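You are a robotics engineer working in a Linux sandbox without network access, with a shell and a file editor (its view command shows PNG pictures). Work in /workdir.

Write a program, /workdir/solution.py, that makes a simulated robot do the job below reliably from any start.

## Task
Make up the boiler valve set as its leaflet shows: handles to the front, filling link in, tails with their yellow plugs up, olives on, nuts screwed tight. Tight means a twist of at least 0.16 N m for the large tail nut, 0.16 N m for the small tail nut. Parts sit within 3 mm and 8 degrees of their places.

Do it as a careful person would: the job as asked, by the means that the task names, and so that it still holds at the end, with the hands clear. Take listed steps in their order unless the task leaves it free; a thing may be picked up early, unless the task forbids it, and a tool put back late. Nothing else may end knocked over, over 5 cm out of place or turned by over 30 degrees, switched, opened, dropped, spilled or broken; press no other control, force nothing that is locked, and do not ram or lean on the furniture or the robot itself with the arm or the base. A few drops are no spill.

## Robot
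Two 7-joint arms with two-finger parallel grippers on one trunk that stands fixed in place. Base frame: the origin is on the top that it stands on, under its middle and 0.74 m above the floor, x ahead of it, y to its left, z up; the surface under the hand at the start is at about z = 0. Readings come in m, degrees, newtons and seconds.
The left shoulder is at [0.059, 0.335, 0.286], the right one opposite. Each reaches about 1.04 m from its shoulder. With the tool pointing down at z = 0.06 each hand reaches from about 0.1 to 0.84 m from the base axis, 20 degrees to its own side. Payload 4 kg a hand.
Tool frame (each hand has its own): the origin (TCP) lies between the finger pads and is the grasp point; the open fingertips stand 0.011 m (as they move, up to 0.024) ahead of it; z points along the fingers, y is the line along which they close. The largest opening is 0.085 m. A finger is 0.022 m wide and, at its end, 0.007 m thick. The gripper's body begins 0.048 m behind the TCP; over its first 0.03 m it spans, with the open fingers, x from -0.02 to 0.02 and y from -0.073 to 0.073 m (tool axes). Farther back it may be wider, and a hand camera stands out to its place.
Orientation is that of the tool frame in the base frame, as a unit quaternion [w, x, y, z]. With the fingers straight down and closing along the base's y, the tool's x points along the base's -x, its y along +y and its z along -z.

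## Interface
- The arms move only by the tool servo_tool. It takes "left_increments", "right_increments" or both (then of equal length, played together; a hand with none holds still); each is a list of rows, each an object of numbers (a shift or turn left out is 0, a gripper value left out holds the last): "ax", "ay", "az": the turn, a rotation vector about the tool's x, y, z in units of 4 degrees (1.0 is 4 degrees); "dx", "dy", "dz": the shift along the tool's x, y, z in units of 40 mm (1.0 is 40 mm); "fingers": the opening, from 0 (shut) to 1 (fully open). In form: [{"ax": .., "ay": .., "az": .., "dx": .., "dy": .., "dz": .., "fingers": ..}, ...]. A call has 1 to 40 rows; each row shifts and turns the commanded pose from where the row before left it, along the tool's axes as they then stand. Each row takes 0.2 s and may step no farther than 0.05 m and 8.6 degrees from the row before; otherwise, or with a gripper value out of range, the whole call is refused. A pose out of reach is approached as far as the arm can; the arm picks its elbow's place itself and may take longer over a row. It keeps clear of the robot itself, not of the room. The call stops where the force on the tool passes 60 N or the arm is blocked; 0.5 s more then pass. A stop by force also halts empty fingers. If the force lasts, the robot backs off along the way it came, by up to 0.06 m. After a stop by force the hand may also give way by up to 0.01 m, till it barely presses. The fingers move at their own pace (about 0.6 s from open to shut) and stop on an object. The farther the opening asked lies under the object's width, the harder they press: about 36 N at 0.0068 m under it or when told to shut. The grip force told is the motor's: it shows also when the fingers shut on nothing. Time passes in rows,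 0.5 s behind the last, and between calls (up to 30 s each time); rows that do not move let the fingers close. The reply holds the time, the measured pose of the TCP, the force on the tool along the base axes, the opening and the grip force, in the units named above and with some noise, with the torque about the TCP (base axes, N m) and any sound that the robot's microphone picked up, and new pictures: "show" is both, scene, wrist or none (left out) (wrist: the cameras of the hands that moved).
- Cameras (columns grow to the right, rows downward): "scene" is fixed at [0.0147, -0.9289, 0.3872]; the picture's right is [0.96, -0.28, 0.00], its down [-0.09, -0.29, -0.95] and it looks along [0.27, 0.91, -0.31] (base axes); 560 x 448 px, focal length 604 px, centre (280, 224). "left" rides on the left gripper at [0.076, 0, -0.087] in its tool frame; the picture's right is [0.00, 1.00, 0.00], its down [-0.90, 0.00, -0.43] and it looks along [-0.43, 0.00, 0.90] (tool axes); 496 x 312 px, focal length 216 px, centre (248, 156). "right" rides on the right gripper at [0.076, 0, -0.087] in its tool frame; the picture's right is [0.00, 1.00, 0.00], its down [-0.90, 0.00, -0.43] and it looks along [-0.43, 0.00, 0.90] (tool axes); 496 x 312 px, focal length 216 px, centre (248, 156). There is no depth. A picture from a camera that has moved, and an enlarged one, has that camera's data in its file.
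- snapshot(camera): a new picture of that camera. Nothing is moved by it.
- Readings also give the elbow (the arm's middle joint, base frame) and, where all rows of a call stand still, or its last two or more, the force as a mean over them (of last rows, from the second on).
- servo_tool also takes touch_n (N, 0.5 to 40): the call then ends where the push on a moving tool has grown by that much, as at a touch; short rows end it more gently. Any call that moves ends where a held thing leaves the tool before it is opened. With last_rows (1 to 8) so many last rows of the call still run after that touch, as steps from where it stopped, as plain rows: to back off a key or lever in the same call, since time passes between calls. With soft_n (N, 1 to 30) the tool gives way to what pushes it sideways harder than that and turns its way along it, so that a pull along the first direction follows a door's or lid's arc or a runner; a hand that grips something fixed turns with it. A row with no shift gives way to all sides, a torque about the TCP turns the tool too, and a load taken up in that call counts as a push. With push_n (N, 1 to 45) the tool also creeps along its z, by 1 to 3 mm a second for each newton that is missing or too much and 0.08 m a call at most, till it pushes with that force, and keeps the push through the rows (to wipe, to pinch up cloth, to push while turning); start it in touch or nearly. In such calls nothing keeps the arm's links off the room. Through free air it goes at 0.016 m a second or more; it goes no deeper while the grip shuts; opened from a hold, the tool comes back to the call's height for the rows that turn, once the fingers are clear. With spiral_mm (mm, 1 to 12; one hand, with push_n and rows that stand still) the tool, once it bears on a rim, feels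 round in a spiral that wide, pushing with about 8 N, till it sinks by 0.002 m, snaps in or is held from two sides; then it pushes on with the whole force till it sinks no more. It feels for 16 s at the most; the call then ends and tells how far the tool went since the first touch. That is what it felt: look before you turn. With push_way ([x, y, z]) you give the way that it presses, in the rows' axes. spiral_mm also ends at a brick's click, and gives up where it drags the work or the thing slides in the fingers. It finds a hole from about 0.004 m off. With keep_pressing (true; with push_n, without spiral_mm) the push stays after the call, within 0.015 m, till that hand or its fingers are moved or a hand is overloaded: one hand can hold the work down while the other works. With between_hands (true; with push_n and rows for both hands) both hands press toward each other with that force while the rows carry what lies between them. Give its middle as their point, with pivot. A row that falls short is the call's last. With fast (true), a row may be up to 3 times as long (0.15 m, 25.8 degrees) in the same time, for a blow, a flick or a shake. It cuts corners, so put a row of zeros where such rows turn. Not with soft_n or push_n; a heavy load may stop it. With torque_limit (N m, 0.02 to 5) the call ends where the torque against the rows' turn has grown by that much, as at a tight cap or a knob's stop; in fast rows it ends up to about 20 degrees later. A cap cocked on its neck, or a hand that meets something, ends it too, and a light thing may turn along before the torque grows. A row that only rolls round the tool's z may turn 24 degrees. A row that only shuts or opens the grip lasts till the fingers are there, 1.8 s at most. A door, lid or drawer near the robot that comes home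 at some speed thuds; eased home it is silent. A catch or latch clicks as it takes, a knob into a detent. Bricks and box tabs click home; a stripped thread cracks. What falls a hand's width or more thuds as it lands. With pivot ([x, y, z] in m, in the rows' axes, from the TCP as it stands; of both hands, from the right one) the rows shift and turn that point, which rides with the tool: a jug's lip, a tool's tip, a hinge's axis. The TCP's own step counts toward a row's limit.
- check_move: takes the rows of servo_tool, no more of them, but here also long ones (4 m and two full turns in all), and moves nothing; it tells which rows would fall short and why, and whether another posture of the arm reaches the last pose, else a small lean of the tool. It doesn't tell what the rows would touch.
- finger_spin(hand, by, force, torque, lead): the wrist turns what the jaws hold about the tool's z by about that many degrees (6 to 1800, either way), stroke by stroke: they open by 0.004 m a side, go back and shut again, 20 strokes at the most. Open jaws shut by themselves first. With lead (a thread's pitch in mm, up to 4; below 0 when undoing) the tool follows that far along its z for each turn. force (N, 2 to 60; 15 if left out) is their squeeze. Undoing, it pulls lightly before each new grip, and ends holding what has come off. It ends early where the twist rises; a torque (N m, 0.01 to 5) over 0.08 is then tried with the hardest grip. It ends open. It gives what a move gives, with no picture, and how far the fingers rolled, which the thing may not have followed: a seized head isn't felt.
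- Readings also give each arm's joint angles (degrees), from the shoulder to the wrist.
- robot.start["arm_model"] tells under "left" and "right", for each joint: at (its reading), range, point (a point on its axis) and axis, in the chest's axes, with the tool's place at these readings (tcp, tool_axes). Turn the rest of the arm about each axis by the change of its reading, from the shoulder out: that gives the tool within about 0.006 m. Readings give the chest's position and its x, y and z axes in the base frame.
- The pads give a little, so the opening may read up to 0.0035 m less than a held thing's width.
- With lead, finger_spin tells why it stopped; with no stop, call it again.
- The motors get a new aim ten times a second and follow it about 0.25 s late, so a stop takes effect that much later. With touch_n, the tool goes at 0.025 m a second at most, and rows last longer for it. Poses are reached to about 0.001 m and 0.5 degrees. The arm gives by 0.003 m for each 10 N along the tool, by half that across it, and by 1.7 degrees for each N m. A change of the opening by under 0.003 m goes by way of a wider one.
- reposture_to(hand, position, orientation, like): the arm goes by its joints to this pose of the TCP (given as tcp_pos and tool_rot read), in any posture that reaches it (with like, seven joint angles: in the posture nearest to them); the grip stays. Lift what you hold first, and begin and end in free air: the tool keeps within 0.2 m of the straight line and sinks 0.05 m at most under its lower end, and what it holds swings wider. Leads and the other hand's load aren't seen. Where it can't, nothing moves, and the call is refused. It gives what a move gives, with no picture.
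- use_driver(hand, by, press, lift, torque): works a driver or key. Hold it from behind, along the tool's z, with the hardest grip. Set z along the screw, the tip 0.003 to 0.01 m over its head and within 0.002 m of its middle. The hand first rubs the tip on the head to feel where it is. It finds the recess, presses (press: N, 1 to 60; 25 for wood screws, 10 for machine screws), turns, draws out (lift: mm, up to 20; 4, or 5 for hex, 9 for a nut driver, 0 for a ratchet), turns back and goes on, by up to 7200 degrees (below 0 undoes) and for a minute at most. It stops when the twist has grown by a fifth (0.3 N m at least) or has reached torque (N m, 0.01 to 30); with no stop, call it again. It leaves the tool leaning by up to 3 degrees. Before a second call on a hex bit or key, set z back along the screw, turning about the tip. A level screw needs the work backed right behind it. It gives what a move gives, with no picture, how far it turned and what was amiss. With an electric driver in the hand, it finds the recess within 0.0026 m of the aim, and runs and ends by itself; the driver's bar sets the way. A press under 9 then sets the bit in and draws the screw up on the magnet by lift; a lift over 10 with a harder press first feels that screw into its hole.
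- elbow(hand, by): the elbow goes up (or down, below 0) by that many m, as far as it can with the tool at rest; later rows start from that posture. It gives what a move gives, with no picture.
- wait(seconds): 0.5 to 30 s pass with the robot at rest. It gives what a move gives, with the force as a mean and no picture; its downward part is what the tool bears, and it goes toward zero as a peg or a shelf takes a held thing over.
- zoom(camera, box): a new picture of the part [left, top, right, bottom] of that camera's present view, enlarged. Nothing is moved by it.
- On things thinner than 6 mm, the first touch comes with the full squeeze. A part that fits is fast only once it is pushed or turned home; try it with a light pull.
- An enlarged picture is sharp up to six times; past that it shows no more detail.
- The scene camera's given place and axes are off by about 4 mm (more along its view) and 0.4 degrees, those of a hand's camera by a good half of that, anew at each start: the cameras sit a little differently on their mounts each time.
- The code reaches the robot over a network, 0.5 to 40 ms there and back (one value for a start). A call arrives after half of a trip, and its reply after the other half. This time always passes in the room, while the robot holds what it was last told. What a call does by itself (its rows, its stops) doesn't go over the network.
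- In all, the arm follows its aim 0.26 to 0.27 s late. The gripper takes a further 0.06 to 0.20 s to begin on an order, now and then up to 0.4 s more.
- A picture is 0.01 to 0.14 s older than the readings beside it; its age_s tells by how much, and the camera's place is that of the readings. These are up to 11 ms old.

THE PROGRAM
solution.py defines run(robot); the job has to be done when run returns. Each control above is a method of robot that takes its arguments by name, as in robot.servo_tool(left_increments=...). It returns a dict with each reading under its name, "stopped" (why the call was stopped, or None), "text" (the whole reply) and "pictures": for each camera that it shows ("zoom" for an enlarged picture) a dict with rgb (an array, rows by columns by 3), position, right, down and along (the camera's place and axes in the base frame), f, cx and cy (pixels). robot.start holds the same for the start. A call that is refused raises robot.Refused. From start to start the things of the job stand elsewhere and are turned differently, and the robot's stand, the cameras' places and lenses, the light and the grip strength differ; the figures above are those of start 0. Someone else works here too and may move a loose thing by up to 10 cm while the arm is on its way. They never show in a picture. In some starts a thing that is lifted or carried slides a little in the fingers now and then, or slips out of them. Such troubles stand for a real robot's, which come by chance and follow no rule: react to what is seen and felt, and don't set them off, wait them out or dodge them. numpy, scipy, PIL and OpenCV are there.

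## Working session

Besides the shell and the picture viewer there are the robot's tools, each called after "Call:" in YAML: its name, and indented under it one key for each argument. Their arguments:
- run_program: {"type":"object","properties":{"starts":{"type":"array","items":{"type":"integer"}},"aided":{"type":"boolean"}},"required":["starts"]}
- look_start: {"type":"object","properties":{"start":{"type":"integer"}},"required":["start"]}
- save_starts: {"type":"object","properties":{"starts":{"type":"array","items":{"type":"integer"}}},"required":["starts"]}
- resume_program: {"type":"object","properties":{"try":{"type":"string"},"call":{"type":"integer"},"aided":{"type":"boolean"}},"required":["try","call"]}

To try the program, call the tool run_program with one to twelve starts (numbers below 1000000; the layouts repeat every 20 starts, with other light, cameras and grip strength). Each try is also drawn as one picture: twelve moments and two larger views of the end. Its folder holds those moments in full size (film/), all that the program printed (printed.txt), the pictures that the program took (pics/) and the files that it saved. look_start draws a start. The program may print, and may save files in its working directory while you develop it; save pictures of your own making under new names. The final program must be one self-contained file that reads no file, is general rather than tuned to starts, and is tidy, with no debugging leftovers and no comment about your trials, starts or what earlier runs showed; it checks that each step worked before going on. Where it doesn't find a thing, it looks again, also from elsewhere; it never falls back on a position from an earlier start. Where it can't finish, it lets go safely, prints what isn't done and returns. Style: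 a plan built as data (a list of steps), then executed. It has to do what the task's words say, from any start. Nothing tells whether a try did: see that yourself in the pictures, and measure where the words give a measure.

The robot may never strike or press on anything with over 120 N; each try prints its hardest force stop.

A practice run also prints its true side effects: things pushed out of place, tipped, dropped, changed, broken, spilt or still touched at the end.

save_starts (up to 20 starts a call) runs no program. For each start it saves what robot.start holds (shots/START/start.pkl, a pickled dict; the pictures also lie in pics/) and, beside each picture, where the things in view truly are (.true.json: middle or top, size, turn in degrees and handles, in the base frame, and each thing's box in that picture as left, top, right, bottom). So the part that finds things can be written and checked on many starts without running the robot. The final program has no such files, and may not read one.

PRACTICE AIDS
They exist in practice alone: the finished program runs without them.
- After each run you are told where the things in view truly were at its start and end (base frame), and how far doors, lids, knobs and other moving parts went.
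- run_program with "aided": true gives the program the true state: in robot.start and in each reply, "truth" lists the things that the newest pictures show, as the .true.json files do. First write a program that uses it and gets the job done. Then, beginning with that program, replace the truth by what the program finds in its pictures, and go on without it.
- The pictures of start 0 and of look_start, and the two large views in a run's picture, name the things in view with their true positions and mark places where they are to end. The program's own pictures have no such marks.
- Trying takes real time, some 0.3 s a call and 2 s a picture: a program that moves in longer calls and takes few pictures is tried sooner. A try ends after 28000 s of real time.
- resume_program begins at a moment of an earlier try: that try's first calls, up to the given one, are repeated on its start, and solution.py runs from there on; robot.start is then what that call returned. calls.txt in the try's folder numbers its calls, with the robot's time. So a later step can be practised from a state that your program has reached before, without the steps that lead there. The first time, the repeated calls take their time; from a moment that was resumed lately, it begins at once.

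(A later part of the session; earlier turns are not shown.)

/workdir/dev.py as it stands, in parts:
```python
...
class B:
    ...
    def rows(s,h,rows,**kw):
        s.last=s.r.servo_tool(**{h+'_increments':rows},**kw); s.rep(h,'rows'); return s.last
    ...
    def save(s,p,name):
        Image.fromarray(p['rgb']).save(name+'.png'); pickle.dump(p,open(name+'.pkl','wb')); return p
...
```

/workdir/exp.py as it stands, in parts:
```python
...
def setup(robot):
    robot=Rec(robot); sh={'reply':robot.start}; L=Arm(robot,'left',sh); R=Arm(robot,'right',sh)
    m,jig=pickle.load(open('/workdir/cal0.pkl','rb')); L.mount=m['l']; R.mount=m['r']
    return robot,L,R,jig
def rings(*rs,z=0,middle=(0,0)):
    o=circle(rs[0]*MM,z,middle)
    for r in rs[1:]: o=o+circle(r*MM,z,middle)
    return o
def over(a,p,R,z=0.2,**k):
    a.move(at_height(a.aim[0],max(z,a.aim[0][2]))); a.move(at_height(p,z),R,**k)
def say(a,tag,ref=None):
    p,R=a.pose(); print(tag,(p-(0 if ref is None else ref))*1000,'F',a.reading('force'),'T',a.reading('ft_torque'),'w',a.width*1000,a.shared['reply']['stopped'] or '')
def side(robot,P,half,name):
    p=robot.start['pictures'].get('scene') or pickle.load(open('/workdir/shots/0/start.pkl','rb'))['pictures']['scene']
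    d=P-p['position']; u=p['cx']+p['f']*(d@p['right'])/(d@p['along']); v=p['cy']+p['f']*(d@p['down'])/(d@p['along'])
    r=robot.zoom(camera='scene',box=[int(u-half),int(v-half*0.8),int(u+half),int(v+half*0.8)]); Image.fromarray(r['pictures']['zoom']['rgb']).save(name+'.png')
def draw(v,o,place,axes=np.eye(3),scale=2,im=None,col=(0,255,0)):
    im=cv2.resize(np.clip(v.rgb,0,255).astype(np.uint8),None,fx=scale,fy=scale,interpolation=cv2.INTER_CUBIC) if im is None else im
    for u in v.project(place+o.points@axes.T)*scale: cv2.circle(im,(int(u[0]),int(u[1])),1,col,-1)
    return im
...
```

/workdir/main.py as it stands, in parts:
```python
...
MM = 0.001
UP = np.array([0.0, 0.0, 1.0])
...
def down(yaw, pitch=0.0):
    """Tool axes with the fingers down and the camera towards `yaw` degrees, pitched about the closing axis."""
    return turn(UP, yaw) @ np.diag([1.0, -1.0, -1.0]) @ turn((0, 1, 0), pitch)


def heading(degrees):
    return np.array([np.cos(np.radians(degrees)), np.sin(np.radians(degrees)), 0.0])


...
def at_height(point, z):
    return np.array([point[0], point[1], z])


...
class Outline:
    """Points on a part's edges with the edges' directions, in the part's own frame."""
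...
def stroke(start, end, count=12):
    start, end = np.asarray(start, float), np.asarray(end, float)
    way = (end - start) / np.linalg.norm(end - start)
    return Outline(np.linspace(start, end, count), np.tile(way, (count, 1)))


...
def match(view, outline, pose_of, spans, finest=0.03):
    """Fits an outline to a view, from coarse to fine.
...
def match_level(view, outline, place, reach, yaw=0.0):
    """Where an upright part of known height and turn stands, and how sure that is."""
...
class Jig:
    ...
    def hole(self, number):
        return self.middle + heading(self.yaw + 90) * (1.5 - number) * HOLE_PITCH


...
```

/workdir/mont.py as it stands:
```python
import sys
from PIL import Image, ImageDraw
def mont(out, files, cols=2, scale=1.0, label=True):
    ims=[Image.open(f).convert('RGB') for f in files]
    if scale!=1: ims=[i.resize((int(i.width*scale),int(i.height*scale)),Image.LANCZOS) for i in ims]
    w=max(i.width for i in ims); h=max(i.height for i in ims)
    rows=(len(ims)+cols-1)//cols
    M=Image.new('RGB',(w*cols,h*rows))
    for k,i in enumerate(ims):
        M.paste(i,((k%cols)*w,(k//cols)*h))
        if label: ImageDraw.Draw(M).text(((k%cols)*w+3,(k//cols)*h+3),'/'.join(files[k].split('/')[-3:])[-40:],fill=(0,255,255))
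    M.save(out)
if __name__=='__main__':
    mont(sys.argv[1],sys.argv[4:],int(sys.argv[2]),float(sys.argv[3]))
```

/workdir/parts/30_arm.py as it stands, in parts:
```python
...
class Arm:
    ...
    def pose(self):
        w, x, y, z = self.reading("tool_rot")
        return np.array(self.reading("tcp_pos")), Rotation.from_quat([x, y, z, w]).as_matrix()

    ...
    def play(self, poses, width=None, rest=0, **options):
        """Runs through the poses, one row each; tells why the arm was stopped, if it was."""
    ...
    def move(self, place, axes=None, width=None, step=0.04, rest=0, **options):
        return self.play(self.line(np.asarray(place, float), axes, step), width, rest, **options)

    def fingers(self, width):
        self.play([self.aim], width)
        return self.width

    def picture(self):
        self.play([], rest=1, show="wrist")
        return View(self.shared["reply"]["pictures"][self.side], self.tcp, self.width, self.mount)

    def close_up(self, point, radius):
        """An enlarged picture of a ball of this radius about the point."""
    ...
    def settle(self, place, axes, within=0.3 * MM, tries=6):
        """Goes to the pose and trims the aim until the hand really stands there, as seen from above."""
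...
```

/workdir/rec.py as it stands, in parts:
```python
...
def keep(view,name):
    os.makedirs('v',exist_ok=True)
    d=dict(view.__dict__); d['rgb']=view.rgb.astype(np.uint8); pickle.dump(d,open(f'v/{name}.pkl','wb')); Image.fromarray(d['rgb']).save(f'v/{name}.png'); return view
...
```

View /workdir/tmp/m.png

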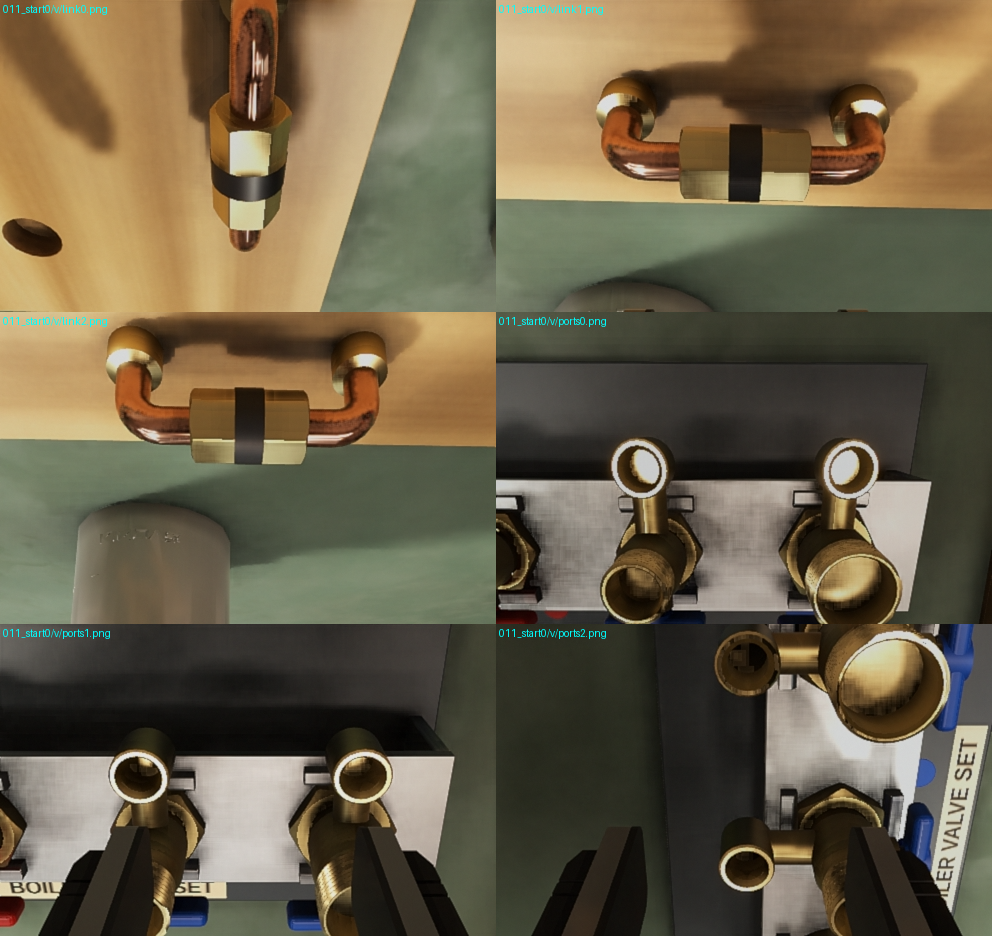

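```bash
cd /workdir && cat > solution.py <<'EOF'
import sys; sys.path.insert(0,'/workdir')
from exp import *
def link_outline():
    o=None
    zc=0.0; r=0.010; h=0.0165; b=0.00425
    S=[]
    for x,z in ((r/2,r*.866),(-r/2,r*.866),(r,0),(-r,0)):
        S+= [stroke((x,b+.001,z),(x,h-.001,z),6),stroke((x,-b-.001,z),(x,-h+.001,z),6)]
    for y in (h,-h):
        S+=[stroke((-r/2,y,r*.866),(r/2,y,r*.866),6),stroke((r/2,y,r*.866),(r,y,0),5),stroke((-r/2,y,r*.866),(-r,y,0),5)]
    a=np.radians(np.linspace(10,170,16))
    for y in (b,-b): S.append(Outline(np.c_[r*np.cos(a),y+0*a,r*np.sin(a)],np.c_[-np.sin(a),0*a,np.cos(a)]))
    o=S[0]
    for s in S[1:]: o=o+s
    return o
def run(robot):
    robot,L,R,jig=setup(robot)
    L.move([0.40,0.58,0.30],down(0))
    c=np.array([0.212,0.273,0.042])
    R.move([0.33,-0.1,0.22],down(88),width=0.04)
    R.move([0.25,0.2,0.2],down(88)); say(R,'a')
    R.move(c+[0,-0.05,0.075],down(88),rest=1); say(R,'b')
    v=keep(R.close_up(c,0.05),'l0')
    o=link_outline()
    def pose_of(rows): return c+np.c_[rows[:,:2],0*rows[:,0]]*MM, Rotation.from_euler('z',(-2+rows[:,2:3]*3),degrees=True).as_matrix()
    best,s=match(v,o,pose_of,[4,4,2]); print(best,s); P,A=pose_of(best[None]); Image.fromarray(draw(v,o,P[0],A[0])).save('l0.png')
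    c=P[0]; yaw=-2+best[2]*3
    G=down(90+yaw); g=c+UP*0.012
    R.move(g+UP*0.04,G); R.settle(g,G); say(R,'at',g); keep(R.close_up(c,0.06),'l1'); R.fingers(0); say(R,'shut',g)
    R.move(R.aim[0]+UP*0.025,step=0.01); say(R,'up',g); keep(R.close_up(c+UP*0.015,0.06),'l2')
    print([t for t in robot.truth if 'link' in t['name']])
    ports=[]
    P=(jig.hole(2)+jig.hole(3))/2+heading(jig.yaw)*0.0334
    seat=at_height(P,0.080+0.025+0.012); G=down(90+jig.yaw)
    over(R,seat,G,0.19); R.settle(seat+UP*0.025,G); say(R,'hover',seat); keep(R.close_up(P+UP*0.045,0.06),'l3'); side(robot,P+UP*0.05,50,'s0')
    print([t for t in robot.truth if 'link' in t['name'] or 'blue' in t['name']])
    R.move(at_height(R.aim[0],seat[2]-0.005),step=0.002,touch_n=10); say(R,'down',seat); keep(R.close_up(P+UP*0.045,0.06),'l4')
    R.play([],rest=5,push_n=20); say(R,'push',seat)
    R.aim=R.pose()
    R.fingers(0.035); R.move(at_height(R.aim[0],0.18),rest=1); keep(R.close_up(P+UP*0.045,0.06),'l5')
    print([t for t in robot.truth if 'link' in t['name']])
    # tails
    T=[((0.378,-0.426),1,0),((0.369,-0.302),0,1),((0.364,-0.241),0,2),((0.373,-0.364),1,3)]
    for xy,large,n in T:
        G=down(0); top=at_height(jig.hole(n),0.1033)
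        over(R,top,G,0.24,width=0.045); R.move(top+UP*0.075,rest=1)
        top,s=match_level(keep(R.close_up(top,0.03),f'vt{n}'),rings(12,12.95) if large else rings(8.5,9.5),top,0.003); print('valve',n,top*1000,s)
        c=np.r_[xy,0.097]; o=rings(7.95,9.2) if large else rings(4.45,5.7)
        over(R,c,G,0.24,width=0.045); R.move(c+UP*0.035,rest=1)
        c,s=match_level(keep(R.close_up(c,0.04),f'pick{n}'),o,c,0.004); print('tail',n,c*1000,s)
        g=c-UP*0.012
        R.settle(g,G); say(R,'at',g); R.fingers(0); say(R,'shut',g)
        p,A=R.pose(); rel=A.T@(c-p); rel[1]=0
        R.move(R.aim[0]+UP*0.025,step=0.01); say(R,'up',g+UP*0.025)
        seat=top+UP*0.092-G@rel
        over(R,seat,G,0.29 if n else 0.2); R.settle(seat+UP*0.004,G); say(R,'hover',seat); keep(R.close_up(top+UP*0.04,0.06),f'h{n}')
        st=R.move(at_height(R.aim[0],seat[2]-0.04),step=0.003,touch_n=8); say(R,'down',seat)
        R.play([],rest=5,push_n=20); say(R,'push',seat); R.aim=R.pose()
        R.fingers(0.045); R.move(at_height(R.aim[0],0.24),rest=1)
    keep(R.picture(),'end')
    print([t for t in robot.truth if 'copper' in t['name']])
    R.move(R.aim[0],rest=1)
EOF
```

```text
(no output)
```

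Call:
resume_program:
  try: "011_start0"
  call: 193
  aided: true

```text
start 0: the program ran to its end; ended at 372 s after 147 calls; force stops 0; side effects: none; picture: runs/013_start0/film.png
truly, at the start (base frame, m): large red-handled valve middle [0.294, 0.33, 0.049], turned -92.0 degrees; large plugged copper tail middle [0.378, -0.426, 0.051], turned -86.0 degrees; large tail olive middle [0.223, -0.438, 0.028], turned -86.0 degrees; small red-handled valve middle [0.29, 0.215, 0.049], turned -92.0 degrees; small plugged copper tail middle [0.364, -0.241, 0.051], turned -86.0 degrees; small tail olive middle [0.209, -0.252, 0.029], turned -86.0 degrees; small blue-handled valve middle [0.394, 0.212, 0.049], turned -92.0 degrees; small plugged copper tail middle [0.369, -0.302, 0.051], turned -86.0 degrees; small tail olive middle [0.214, -0.314, 0.029], turned -86.0 degrees; large blue-handled valve middle [0.397, 0.327, 0.049], turned -92.0 degrees; large plugged copper tail middle [0.373, -0.364, 0.051], turned -86.0 degrees; large tail olive middle [0.219, -0.376, 0.028], turned -86.0 degrees; filling link middle [0.212, 0.273, 0.029], turned -92.0 degrees; large tail nut middle [0.298, -0.432, 0.026], turned -86.0 degrees; small tail nut middle [0.284, -0.247, 0.026], turned -86.0 degrees; small tail nut middle [0.298, -0.298, 0.026], turned 77.0 degrees
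truly, at the end (base frame, m): large red-handled valve middle [0.287, 0.069, 0.06], turned -81.0 degrees; large plugged copper tail middle [0.439, 0.002, 0.011], turned 48.0 degrees; large tail olive middle [0.223, -0.438, 0.028], turned -86.0 degrees; small red-handled valve middle [0.298, 0.003, 0.06], turned -81.0 degrees; small plugged copper tail middle [0.23, -0.058, 0.014], turned -79.0 degrees; small tail olive middle [0.209, -0.252, 0.029], turned -86.0 degrees; small blue-handled valve middle [0.322, -0.058, 0.06], turned -80.0 degrees; small plugged copper tail middle [0.151, 0.078, 0.008], turned -125.0 degrees; small tail olive middle [0.214, -0.314, 0.029], turned -86.0 degrees; large blue-handled valve middle [0.332, -0.124, 0.06], turned -80.0 degrees; large plugged copper tail middle [0.282, -0.122, 0.054], turned -94.0 degrees; large tail olive middle [0.219, -0.376, 0.028], turned -86.0 degrees; filling link middle [0.321, -0.088, 0.089], turned -115.0 degrees; large tail nut middle [0.298, -0.432, 0.026], turned -86.0 degrees; small tail nut middle [0.284, -0.247, 0.026], turned -86.0 degrees; small tail nut middle [0.298, -0.298, 0.026], turned 77.0 degrees
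343535
at [-0.11  0.24  0.6 ] F [0.4, 0.6, 1.0] T [0.02, -0.01, 0.0] w 45.8 
shut [-0.11  0.24  0.6 ] F [-0.2, 0.3, 0.4] T [0.0, -0.01, 0.02] w 14.9 
up [-0.01 -0.46  0.6 ] F [0.5, 0.1, 0.1] T [-0.02, 0.02, 0.0] w 14.9 
hover [-0.02  0.1   4.7 ] F [0.9, 0.3, -0.5] T [-0.01, 0.02, 0.01] w 14.9 
down [-0.12 -0.   -0.3 ] F [0.7, 0.1, 0.2] T [-0.03, -0.04, -0.01] w 14.9 stopped in row 5 (right hand): the force on the tool changed by as much as was asked; the commanded pose now lies on the row's line, as far along as the tool got
push [-0.32  0.7  -0.4 ] F [-1.7, -2.4, 18.7] T [-0.21, 0.08, -0.03] w 14.9 
valve 2 [287.28 -51.76 103.3 ] 0.07969782230706181
tail 2 [ 363.53 -240.42   97.  ] 0.5732614260517401
at [-0.03  0.22  0.  ] F [0.8, -0.5, 0.3] T [0.0, -0.01, -0.01] w 45.6 
shut [0.07 0.22 0.1 ] F [0.8, -0.1, 0.9] T [-0.02, -0.02, -0.03] w 14.8 
up [0.17 0.02 0.5 ] F [0.0, -0.2, -0.2] T [-0.03, 0.0, 0.01] w 14.8 
hover [-0.03  0.26  3.8 ] F [0.1, 0.1, -0.5] T [0.0, 0.01, -0.02] w 14.8 
down [  0.87   0.46 -24.6 ] F [-0.4, -0.7, 1.9] T [-0.05, 0.01, 0.0] w 14.8 stopped in row 13 (right hand): the force on the tool changed by as much as was asked; the commanded pose now lies on the row's line, as far along as the tool got
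push [  1.17   2.66 -25.1 ] F [-2.5, 1.0, 19.0] T [-0.03, 0.12, -0.01] w 14.8 
valve 3 [ 281.28 -122.41  103.3 ] 0.03712708724054885
tail 3 [ 373.19 -364.24   97.  ] 0.5644663480278981
at [ 0.31  0.04 -0.3 ] F [-0.4, -0.3, -1.0] T [-0.01, -0.03, 0.0] w 45.6 
shut [ 0.11 -0.06  0.  ] F [0.8, -0.4, 0.7] T [0.01, 0.02, 0.0] w 21.6 
up [0.51 0.64 0.1 ] F [0.5, -0.1, -0.4] T [0.02, 0.03, -0.02] w 21.6 
hover [0.34 0.41 4.8 ] F [-0.2, 0.2, -0.2] T [0.0, -0.03, 0.04] w 21.6 
down [  0.44   0.11 -40.7 ] F [0.5, 0.0, -0.1] T [-0.02, 0.0, 0.0] w 21.6 
push [  0.44  -0.09 -70.5 ] F [0.2, -0.1, -0.2] T [-0.01, -0.04, 0.01] w 21.6 
[{'name': 'large plugged copper tail', 'centre': [0.439, 0.002, 0.011], 'size': [0.022, 0.022, 0.092], 'yaw': 48.0, 'tilt': 90, 'foot_top_z': [-0.002, 0.024]}, {'name': 'small plugged copper tail', 'centre': [0.23, -0.058, 0.014], 'size': [0.015, 0.015, 0.092], 'yaw': -79.0, 'tilt': 98, 'foot_top_z': [0.0, 0.028]}, {'name': 'small plugged copper tail', 'centre': [0.151, 0.078, 0.008], 'size': [0.015, 0.015, 0.092], 'yaw': -125.0, 'tilt': 90, 'foot_top_z': [-0.003, 0.018]}, {'name': 'large plugged copper tail', 'centre': [0.282, -0.122, 0.054], 'size': [0.022, 0.022, 0.092], 'yaw': -94.0, 'tilt': 0, 'foot_top_z': [0.008, 0.1]}]
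```

```bash
cd /workdir/runs/013_start0 && head -22 printed.txt | cut -c1-420; python3 /workdir/mont.py /workdir/tmp/m.png 3 0.8 l0.png v/l1.png v/l2.png v/l3.png s0.png v/l4.png v/l5.png v/vt0.png v/h0.png v/vt1.png v/h1.png v/end.png
```

```text
a [249.2 199.6 197.2] F [-0.1, 0.2, 0.7] T [0.01, -0.03, 0.0] w 40.5 
b [212.4 221.2 113.8] F [0.5, -0.7, -0.4] T [-0.01, 0.02, -0.01] w 40.5 
[ 0.33  0.13 -0.07] 0.4070293082138262
at [ 0.07 -0.33 -0.  ] F [-0.5, 0.7, 0.2] T [-0.01, 0.02, 0.04] w 40.5 
shut [-0.33 -0.23 -0.  ] F [-0.3, -0.1, 0.7] T [-0.01, 0.01, 0.02] w 19.400000000000002 
up [ 0.27  0.37 24.3 ] F [0.6, -0.2, -1.3] T [-0.04, 0.01, -0.01] w 19.400000000000002 
[{'name': 'filling link', 'centre': [0.213, 0.273, 0.054], 'size': [0.081, 0.02, 0.046], 'yaw': -92.0, 'tilt': 0, 'foot_top_z': [0.031, 0.077]}]
hover [ 0.14 -0.13 24.1 ] F [-0.2, 0.2, -1.6] T [0.01, 0.0, 0.0] w 16.6 
[{'name': 'small blue-handled valve', 'centre': [0.322, -0.058, 0.06], 'size': [0.038, 0.067, 0.087], 'yaw': -79.0, 'tilt': 0, 'foot_top_z': [0.016, 0.103]}, {'name': 'large blue-handled valve', 'centre': [0.332, -0.124, 0.06], 'size': [0.041, 0.069, 0.087], 'yaw': -79.0, 'tilt': 0, 'foot_top_z': [0.016, 0.103]}, {'name': 'filling link', 'centre': [0.311, -0.086, 0.123], 'size': [0.081, 0.02, 0.046], 'yaw': -90.0, 't
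down [-0.66  0.57 17.9 ] F [-0.2, 1.2, 0.7] T [0.06, 0.07, 0.04] w 16.6 stopped in row 7 (right hand): the force on the tool changed by as much as was asked; the commanded pose now lies on the row's line, as far along as the tool got
push [-0.06  0.17  9.9 ] F [-3.1, -0.8, 10.0] T [0.23, 0.16, -0.01] w 16.6 
[{'name': 'filling link', 'centre': [0.322, -0.089, 0.091], 'size': [0.081, 0.02, 0.046], 'yaw': -120.0, 'tilt': 170, 'foot_top_z': [0.063, 0.119]}]
valve 0 [285.64  75.33 103.3 ] 0.03694738088820005
tail 0 [ 377.62 -426.09   97.  ] 0.5339982501519064
at [-0.22  0.09 -0.5 ] F [-0.1, -0.1, -0.9] T [0.01, -0.04, 0.02] w 44.699999999999996 
shut [-0.02  0.19 -0.3 ] F [0.1, -0.1, -0.8] T [0.04, -0.01, -0.03] w 22.2 
up [ 0.57  0.19 -0.1 ] F [0.8, 0.2, 0.3] T [0.01, 0.01, -0.02] w 22.2 
hover [-0.14  0.17  3.4 ] F [-0.3, -0.3, -1.0] T [-0.01, 0.05, 0.01] w 22.2 
down [ 1.06 -0.03 -0.1 ] F [0.0, -0.2, 0.9] T [-0.06, 0.02, 0.0] w 22.2 stopped in row 4 (right hand): the force on the tool changed by as much as was asked; the commanded pose now lies on the row's line, as far along as the tool got
push [ 1.56  0.67 -0.4 ] F [-2.0, -3.6, 20.1] T [-0.23, 0.11, 0.0] w 22.2 
valve 1 [288.21  10.3  103.3 ] 0.24395076943735333
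tail 1 [ 368.21 -302.54   97.  ] 0.5801176986343535
```

View /workdir/tmp/m.png

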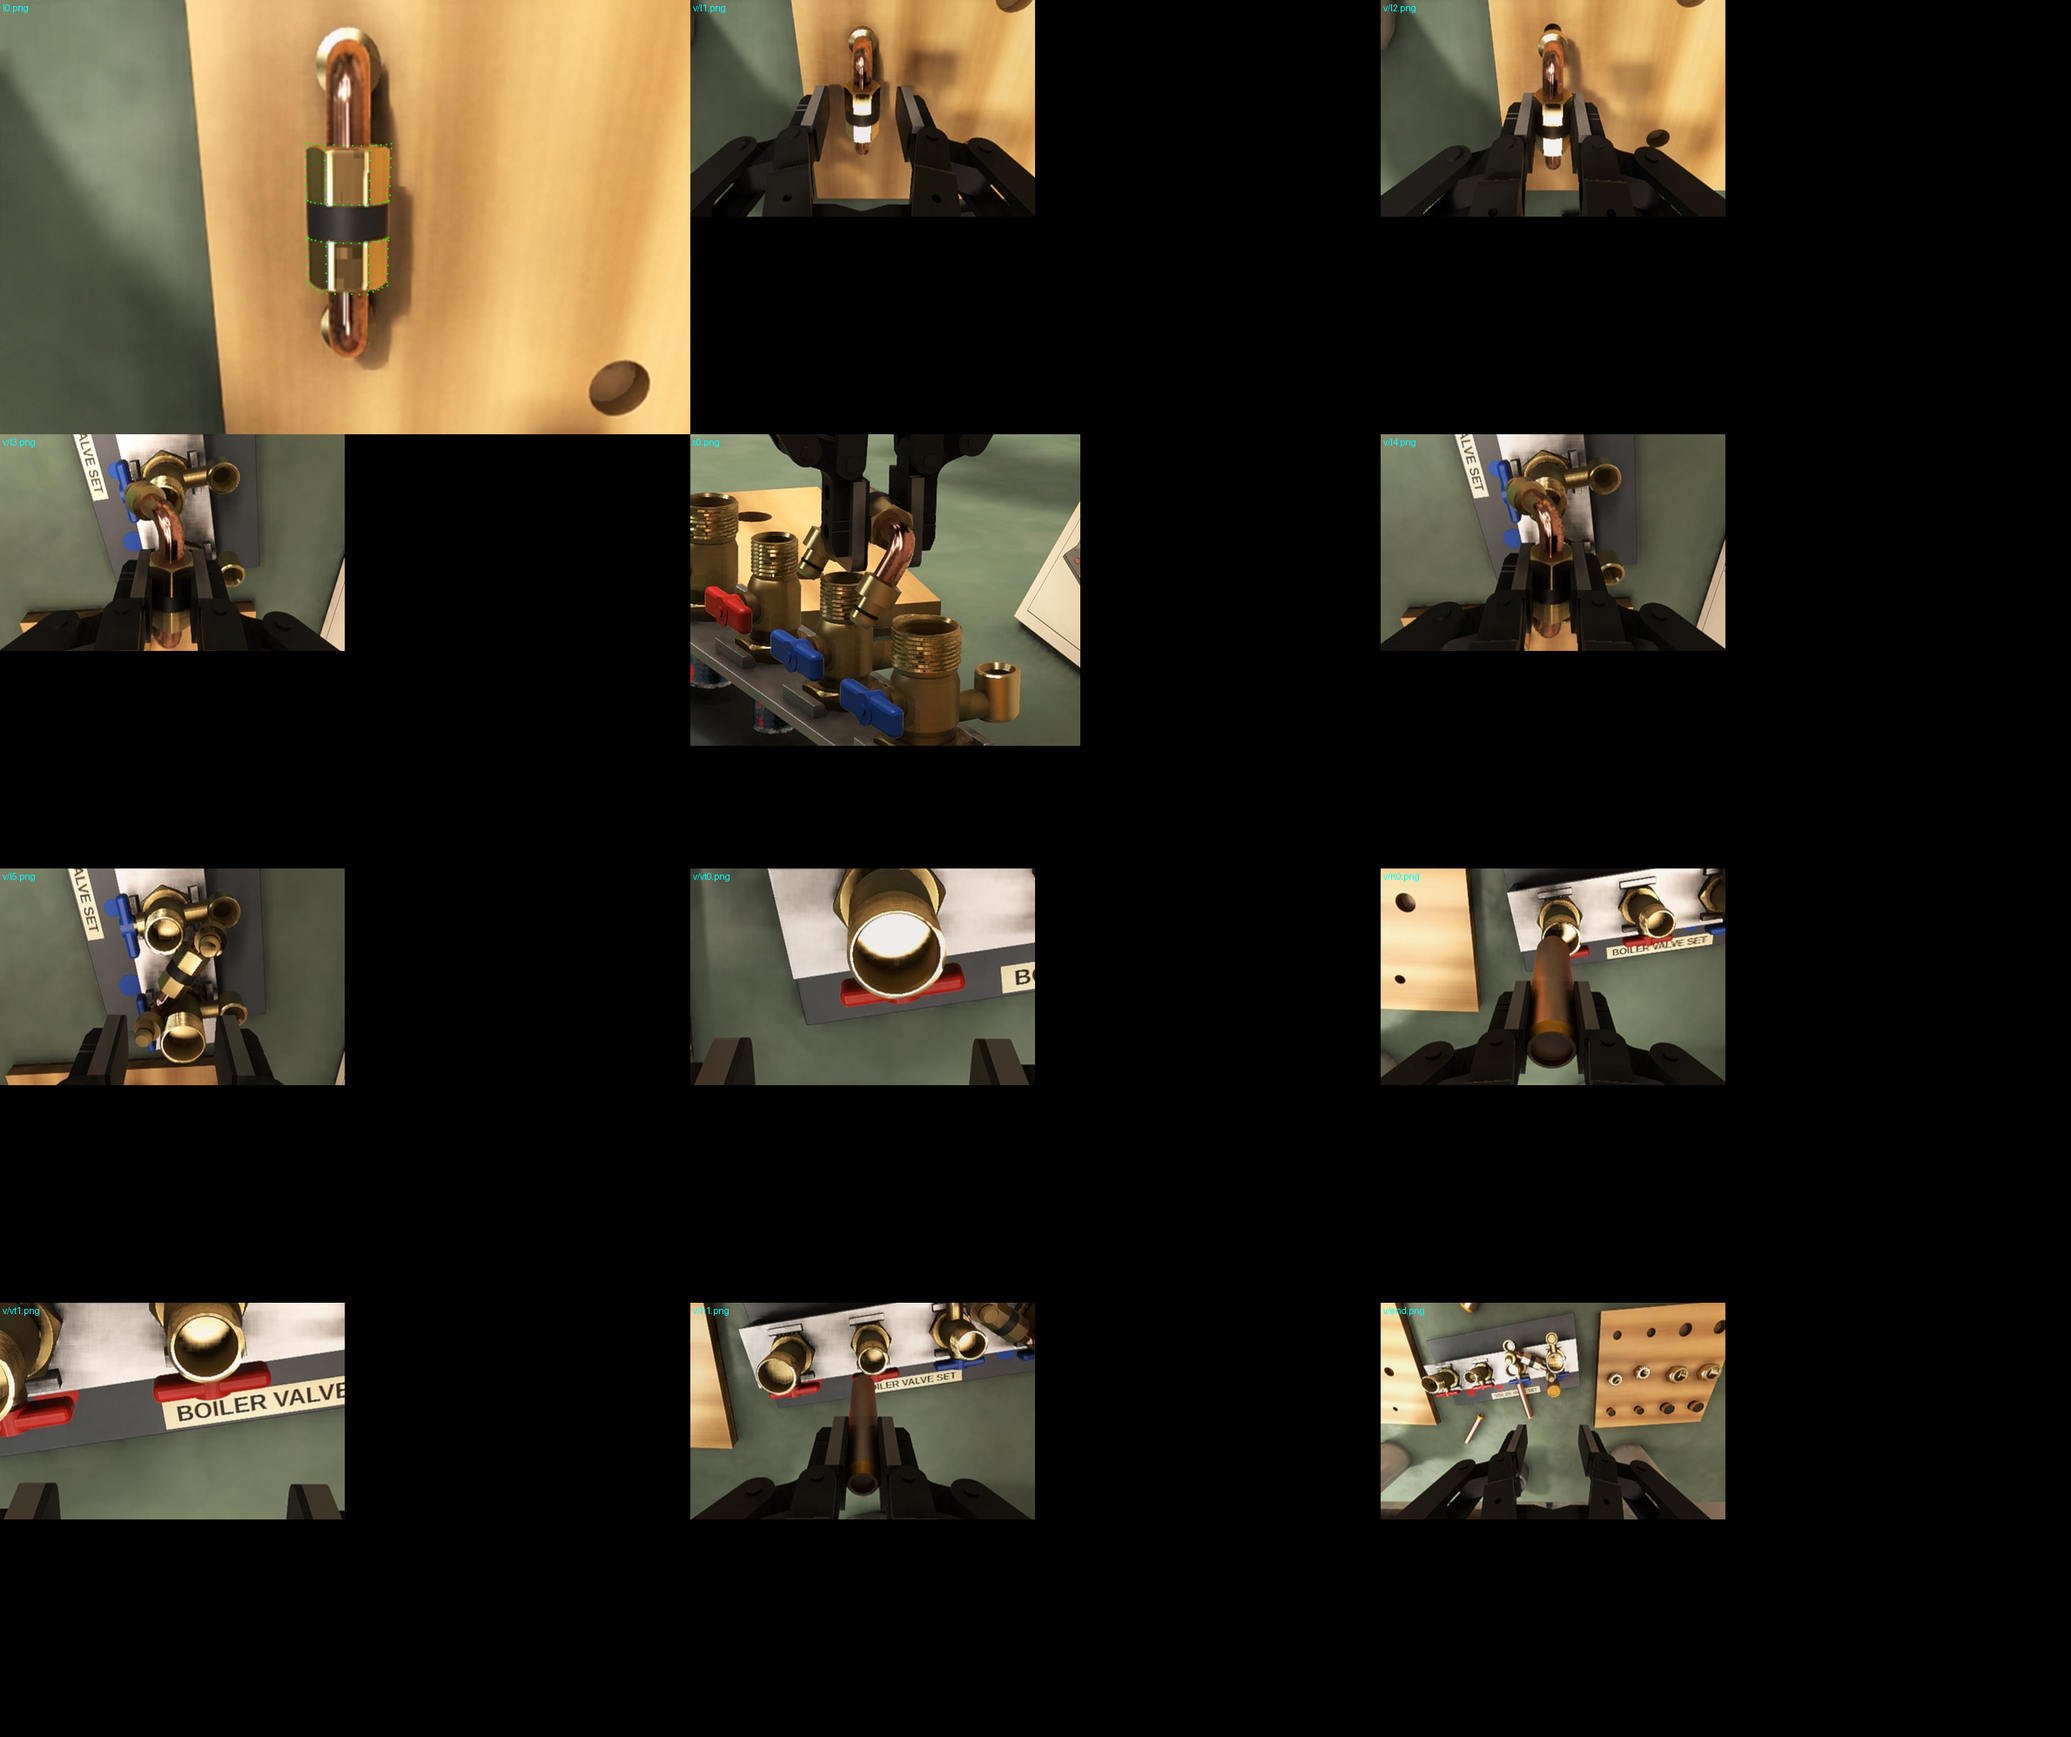

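```bash
cd /workdir/runs/013_start0 && sed -n 1,26p log.txt | cut -c1-260 | sed 's/ q\[[^]]*\]//'; grep -n "" ../011_start0/log.txt | tail -16 | cut -c1-220 | sed 's/ q\[[^]]*\]//'
```

```text
#1 207.8 servo_ l n8  p[398.8, 579.2, 299.5] F[-0.2, 0.4, -0.2] T[0.0, -0.04, 0.01] w45.3 g0.0 J[-58, 18, -29, 88, 9, 75, 28]  
#2 211.2 servo_ r n13  p[330.0, -100.5, 218.9] F[0.5, -0.4, -0.7] T[0.04, -0.01, 0.01] w40.5 g0.0 J[46, 12, 6, 110, -1, 58, 49]  
#3 213.5 servo_ r n8  p[249.2, 199.6, 197.2] F[-0.1, 0.2, 0.7] T[0.01, -0.03, 0.0] w40.5 g0.0 J[71, 39, 2, 70, -1, 71, 18]  
#4 214.8 servo_ r n4  p[212.4, 221.2, 113.8] F[0.5, -0.7, -0.4] T[-0.01, 0.02, -0.01] w40.5 g0.0 J[75, 46, 1, 74, 0, 60, 14]  
#5 215.6 servo_ r n1  p[212.5, 221.2, 114.3] F[0.1, 0.2, -0.1] T[-0.04, 0.01, -0.02] w40.5 g0.1 J[75, 46, 1, 74, 0, 60, 14]  
#6 zoom {'camera': 'right', 'box': [129, 15, 360, 160]}
#7 217.1 servo_ r n2  p[212.6, 271.9, 90.5] F[0.3, 0.4, -0.3] T[-0.06, 0.01, 0.01] w40.5 g0.1 J[76, 54, 1, 62, 0, 65, 13]  
#8 218.0 servo_ r n2  p[213.1, 270.7, 49.9] F[-0.1, -0.5, -0.5] T[0.03, 0.04, 0.05] w40.5 g0.1 J[76, 56, 1, 64, 0, 60, 13]  
#9 218.8 servo_ r n1  p[211.7, 272.6, 52.8] F[0.6, 0.6, 0.7] T[0.03, 0.04, 0.03] w40.5 g0.1 J[76, 56, 1, 64, -1, 60, 12]  
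#10 219.6 servo_ r n1  p[213.0, 273.5, 54.1] F[0.3, -0.2, -0.3] T[-0.01, 0.0, -0.02] w40.5 g0.0 J[76, 56, 1, 63, -1, 60, 12]  
#11 220.3 servo_ r n1  p[212.8, 273.2, 53.7] F[0.3, 0.2, -0.1] T[0.0, 0.0, 0.01] w40.5 g0.1 J[76, 56, 1, 63, -1, 60, 12]  
#12 221.1 servo_ r n1  p[211.7, 273.7, 53.8] F[0.0, -0.6, 0.6] T[-0.02, 0.0, -0.01] w40.5 g0.0 J[76, 56, 1, 63, -1, 60, 12]  
#13 221.8 servo_ r n1  p[212.5, 272.7, 53.9] F[-0.3, 0.7, 0.2] T[-0.01, -0.02, 0.02] w40.5 g0.2 J[76, 56, 1, 64, -1, 59, 12]  
#14 222.6 servo_ r n1  p[212.4, 272.8, 54.0] F[-0.5, 0.7, 0.2] T[-0.01, 0.02, 0.04] w40.5 g0.1 J[76, 56, 1, 64, -1, 59, 12]  
#15 223.4 servo_ r n1  p[212.4, 272.8, 53.9] F[0.2, -0.6, -0.2] T[-0.05, 0.0, -0.02] w40.5 g0.1 J[76, 56, 1, 64, -1, 59, 12]  
#16 zoom {'camera': 'right', 'box': [79, 90, 417, 303]}
#17 224.4 servo_ r n1  p[212.0, 272.9, 54.0] F[-0.3, -0.1, 0.7] T[-0.01, 0.01, 0.02] w19.4 g36.5 J[76, 56, 1, 64, -1, 60, 12]  
#18 225.6 servo_ r n3  p[212.6, 273.5, 78.3] F[0.6, -0.2, -1.3] T[-0.04, 0.01, -0.01] w19.4 g35.5 J[76, 54, 0, 63, 0, 62, 12]  
#19 226.3 servo_ r n1  p[212.4, 273.1, 79.3] F[0.3, 0.2, -0.2] T[0.01, 0.02, -0.01] w19.4 g35.8 J[76, 54, 0, 63, 0, 62, 12]  
#20 zoom {'camera': 'right', 'box': [92, 89, 404, 285]}
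#21 227.6 servo_ r n3  p[211.7, 274.1, 187.6] F[-0.3, -0.2, -1.0] T[-0.01, 0.02, -0.02] w19.4 g35.7 J[77, 48, 2, 54, -2, 77, 13]  
#22 230.3 servo_ r n10  p[317.4, -88.3, 188.4] F[-0.8, -0.3, -1.0] T[-0.01, 0.03, -0.01] w19.4 g36.1 J[46, 15, 4, 114, -1, 52, 48]  
#23 231.5 servo_ r n3  p[321.8, -87.5, 148.3] F[2.8, -3.0, 17.8] T[-0.05, -0.07, 0.01] w19.4 g35.6 J[46, 19, 3, 117, -1, 43, 48]  
#24 232.3 servo_ r n1  p[316.0, -86.7, 135.9] F[-1.2, 0.1, -0.5] T[0.01, 0.07, 0.05] w16.6 g36.0 J[46, 20, 3, 118, -1, 42, 48]  
#25 233.1 servo_ r n1  p[317.2, -85.8, 140.2] F[-0.3, -0.9, -0.3] T[-0.01, 0.0, 0.02] w16.6 g36.1 J[45, 20, 3, 118, -2, 43, 48]  
#26 233.8 servo_ r n1  p[318.4, -86.3, 141.1] F[-0.2, 0.2, -1.6] T[0.01, 0.0, 0.0] w16.6 g36.1 J[45, 20, 3, 118, -2, 43, 48]  
44:#44 187.4 servo_ l n5  p[212.4, 274.1, 137.3] F[-0.4, 1.1, -0.4] T[0.01, 0.0, 0.0] w45.6 g0.0 J[0, 38, -11, 116, -2, 75, -10]  
45:#45 188.2 servo_ l n1  p[212.3, 274.0, 137.3] F[0.0, 0.2, 0.0] T[0.01, 0.02, 0.01] w45.6 g0.0 J[0, 38, -11, 116, -2, 75, -10]  
46:#46 zoom {'camera': 'left', 'box': [133, 0, 366, 146]}
47:#47 189.7 servo_ l n3  p[212.1, 274.1, 248.2] F[0.4, 0.1, -0.1] T[0.01, 0.0, 0.02] w45.6 g0.0 J[-1, 25, -12, 111, -4, 94, -10]  
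48:#48 191.6 servo_ l n7  p[350.7, 301.6, 247.9] F[-0.6, 0.5, 0.0] T[-0.01, -0.02, 0.0] w45.6 g0.0 J[-5, 2, -10, 116, 0, 62, -5]  
49:#49 194.4 servo_ r n11  p[330.3, -399.6, 250.1] F[0.7, 0.8, 0.4] T[0.02, 0.0, -0.01] w85.3 g0.1 J[20, -1, 34, 119, 1, 62, 88]  
50:#50 195.6 servo_ r n1  p[330.4, -399.5, 250.1] F[-0.1, 0.2, -0.6] T[0.01, -0.01, 0.0] w42.4 g0.1 J[20, -1, 34, 119, 1, 62, 88]  
51:#51 zoom {'camera': 'scene', 'box': [344, 66, 524, 210]}
52:#52 196.7 servo_ r n1  p[330.4, -399.5, 250.1] F[-0.1, 0.0, -1.0] T[0.0, -0.01, -0.03] w31.6 g0.0 J[20, -1, 34, 119, 1, 62, 88]  
53:#53 zoom {'camera': 'scene', 'box': [344, 66, 524, 210]}
54:#54 197.9 servo_ r n1  p[330.4, -399.5, 250.1] F[-0.3, 0.9, 0.2] T[-0.02, 0.02, -0.02] w23.8 g0.1 J[20, -1, 34, 119, 1, 62, 88]  
55:#55 zoom {'camera': 'scene', 'box': [344, 66, 524, 210]}
56:#56 199.8 servo_ r n1  p[330.4, -399.5, 250.1] F[-0.4, -0.8, 0.5] T[0.03, 0.01, 0.0] w17.6 g0.0 J[20, -1, 34, 119, 1, 62, 88]  
57:#57 zoom {'camera': 'scene', 'box': [344, 66, 524, 210]}
58:#58 203.2 servo_ r n13  p[330.3, -399.8, 249.7] F[-0.1, -0.3, 0.8] T[0.03, -0.01, -0.01] w17.6 g0.1 J[17, -1, 32, 118, 0, 62, -1]  
59:#59 zoom {'camera': 'scene', 'box': [344, 66, 524, 210]}
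```

View /workdir/runs/013_start0/film.png

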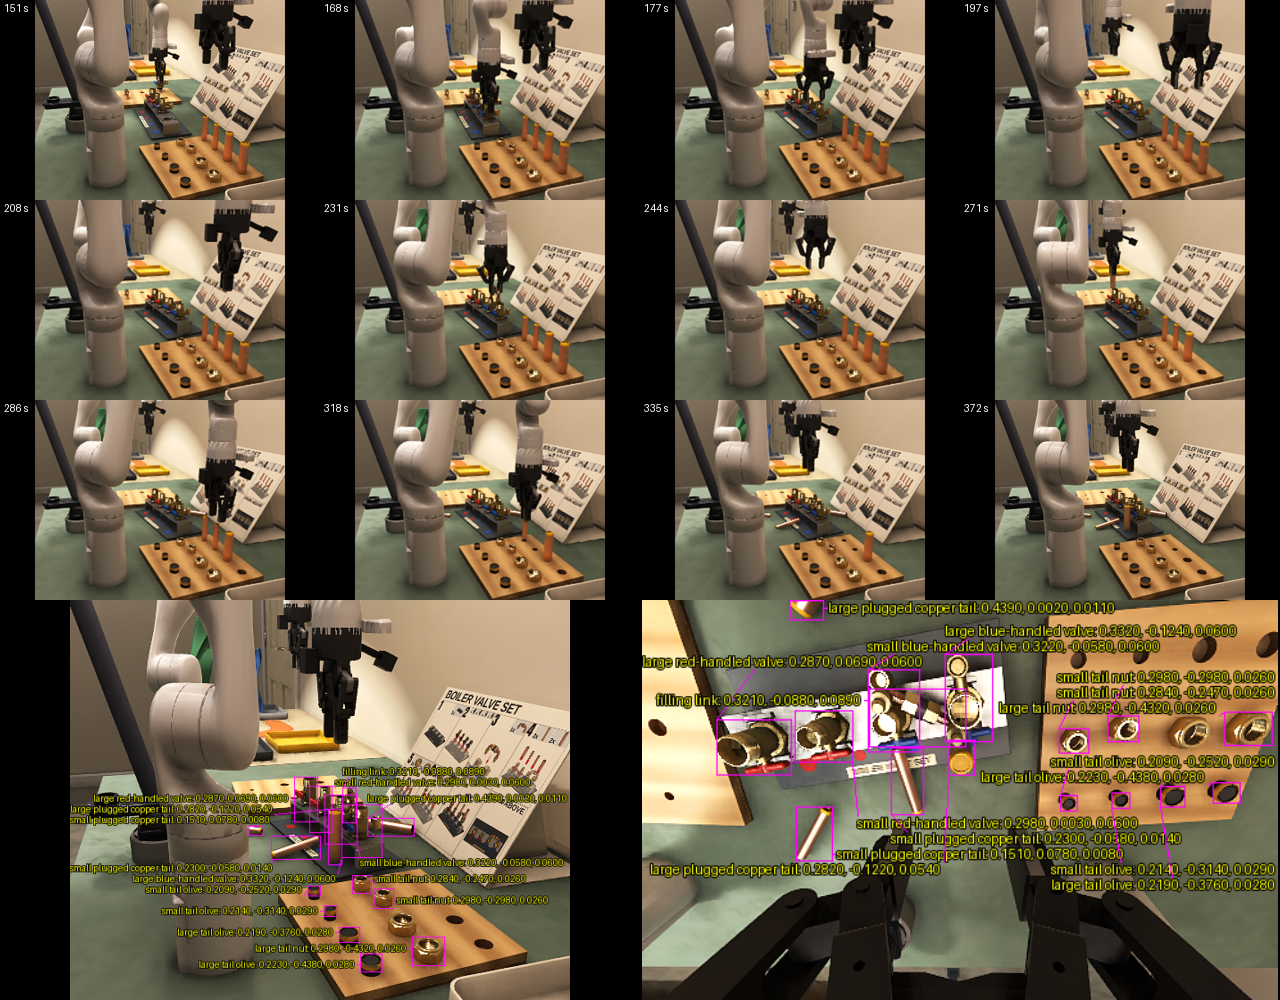

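```bash
cd /workdir/runs/011_start0 && sed -n 22,44p log.txt | cut -c1-260 | sed 's/ q\[[^]]*\]//'; ls film ../013_start0/film
```

```text
#22 162.6 servo_ l n1  p[285.5, -118.7, 137.9] F[-0.5, 0.2, -3.4] T[0.02, 0.0, 0.02] w25.7 g36.1 J[52, 37, -19, 89, 14, 56, -74]  
#23 163.4 servo_ l n1  p[285.5, -119.5, 137.9] F[0.4, 0.0, -3.2] T[0.01, 0.01, 0.03] w25.7 g35.2 J[51, 38, -19, 88, 14, 57, -75]  
#24 165.6 servo_ l n15 {'touch_n': 8} p[285.1, -119.2, 122.6] F[0.6, -0.4, -2.0] T[-0.01, 0.04, -0.01] w25.7 g35.9 J[52, 39, -19, 90, 14, 54, -75] stopped in row 8 (left hand): the force on the tool changed by as much as was asked
#25 166.8 servo_ l n1  p[285.1, -119.2, 122.7] F[0.3, 0.0, 0.1] T[0.02, 0.01, 0.02] w45.5 g0.1 J[51, 38, -19, 90, 14, 54, -75]  
#26 167.7 servo_ l n2  p[284.8, -119.1, 140.7] F[0.4, 0.1, -0.4] T[0.01, 0.05, 0.01] w45.5 g0.0 J[51, 37, -19, 89, 13, 56, -74]  
#27 168.9 servo_ l n3  p[259.1, -85.5, 144.6] F[0.3, 0.0, -0.2] T[-0.01, -0.02, 0.03] w45.5 g0.0 J[51, 32, -19, 97, 13, 52, -76]  
#28 169.6 servo_ l n1  p[259.1, -85.6, 144.7] F[1.4, -0.1, 0.8] T[-0.04, -0.01, -0.03] w45.5 g0.0 J[51, 32, -19, 97, 13, 52, -76]  
#29 zoom {'camera': 'left', 'box': [130, 0, 370, 151]}
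#30 170.9 servo_ l n3  p[319.2, -86.2, 144.6] F[0.3, -0.4, 0.0] T[-0.03, 0.03, -0.02] w45.5 g0.3 J[46, 35, -19, 91, 13, 55, -69]  
#31 171.7 servo_ l n1  p[318.9, -86.3, 144.9] F[0.3, 0.6, -0.2] T[-0.02, 0.0, 0.0] w45.5 g0.0 J[46, 35, -19, 91, 13, 55, -69]  
#32 zoom {'camera': 'left', 'box': [153, 100, 343, 220]}
#33 175.0 servo_ l n13  p[319.0, -85.9, 144.6] F[0.6, -0.2, 0.1] T[0.03, 0.01, -0.01] w45.5 g0.1 J[33, 41, -42, 91, 30, 60, 7]  
#34 175.7 servo_ l n1  p[318.8, -85.8, 144.6] F[-0.4, 0.7, 0.0] T[0.02, 0.04, 0.0] w45.5 g0.0 J[33, 41, -42, 91, 30, 60, 7]  
#35 zoom {'camera': 'left', 'box': [154, 100, 344, 220]}
#36 177.0 servo_ l n2  p[318.2, -85.7, 200.5] F[0.2, 0.7, 0.1] T[0.0, -0.02, 0.0] w45.5 g0.0 J[32, 37, -44, 86, 27, 68, 10]  
#37 179.1 servo_ l n8  p[300.4, 201.3, 196.5] F[0.4, 0.1, 0.4] T[-0.04, -0.01, 0.01] w45.3 g0.0 J[-23, 9, -55, 124, 9, 51, 53]  
#38 180.9 servo_ l n6  p[212.7, 303.4, 96.9] F[0.0, 0.2, -0.4] T[-0.01, -0.01, 0.0] w45.6 g0.0 J[28, 24, -25, 144, 39, 45, 1]  
#39 181.7 servo_ l n1  p[212.6, 303.3, 96.9] F[0.2, -0.4, 0.0] T[0.01, 0.0, 0.0] w45.6 g0.1 J[28, 24, -25, 144, 39, 44, 1]  
#40 zoom {'camera': 'left', 'box': [128, 16, 373, 170]}
#41 185.0 servo_ l n13  p[193.0, 273.1, 97.4] F[0.2, -0.2, -0.2] T[-0.01, 0.01, 0.0] w45.6 g0.0 J[2, 24, -12, 137, -2, 44, -12]  
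#42 185.7 servo_ l n1  p[192.9, 273.1, 97.5] F[0.6, -0.4, -0.6] T[-0.01, -0.01, -0.03] w45.6 g0.0 J[2, 24, -12, 137, -2, 44, -12]  
#43 zoom {'camera': 'left', 'box': [140, 42, 358, 179]}
#44 187.4 servo_ l n5  p[212.4, 274.1, 137.3] F[-0.4, 1.1, -0.4] T[0.01, 0.0, 0.0] w45.6 g0.0 J[0, 38, -11, 116, -2, 75, -10]  
../013_start0/film:
00_151s.png
01_168s.png
02_177s.png
03_197s.png
04_208s.png
05_231s.png
06_244s.png
07_271s.png
08_286s.png
09_318s.png
10_335s.png
11_372s.png

film:
00_138s.png
01_146s.png
02_146s.png
03_155s.png
04_163s.png
05_163s.png
06_175s.png
07_175s.png
08_185s.png
09_196s.png
10_196s.png
11_203s.png
```

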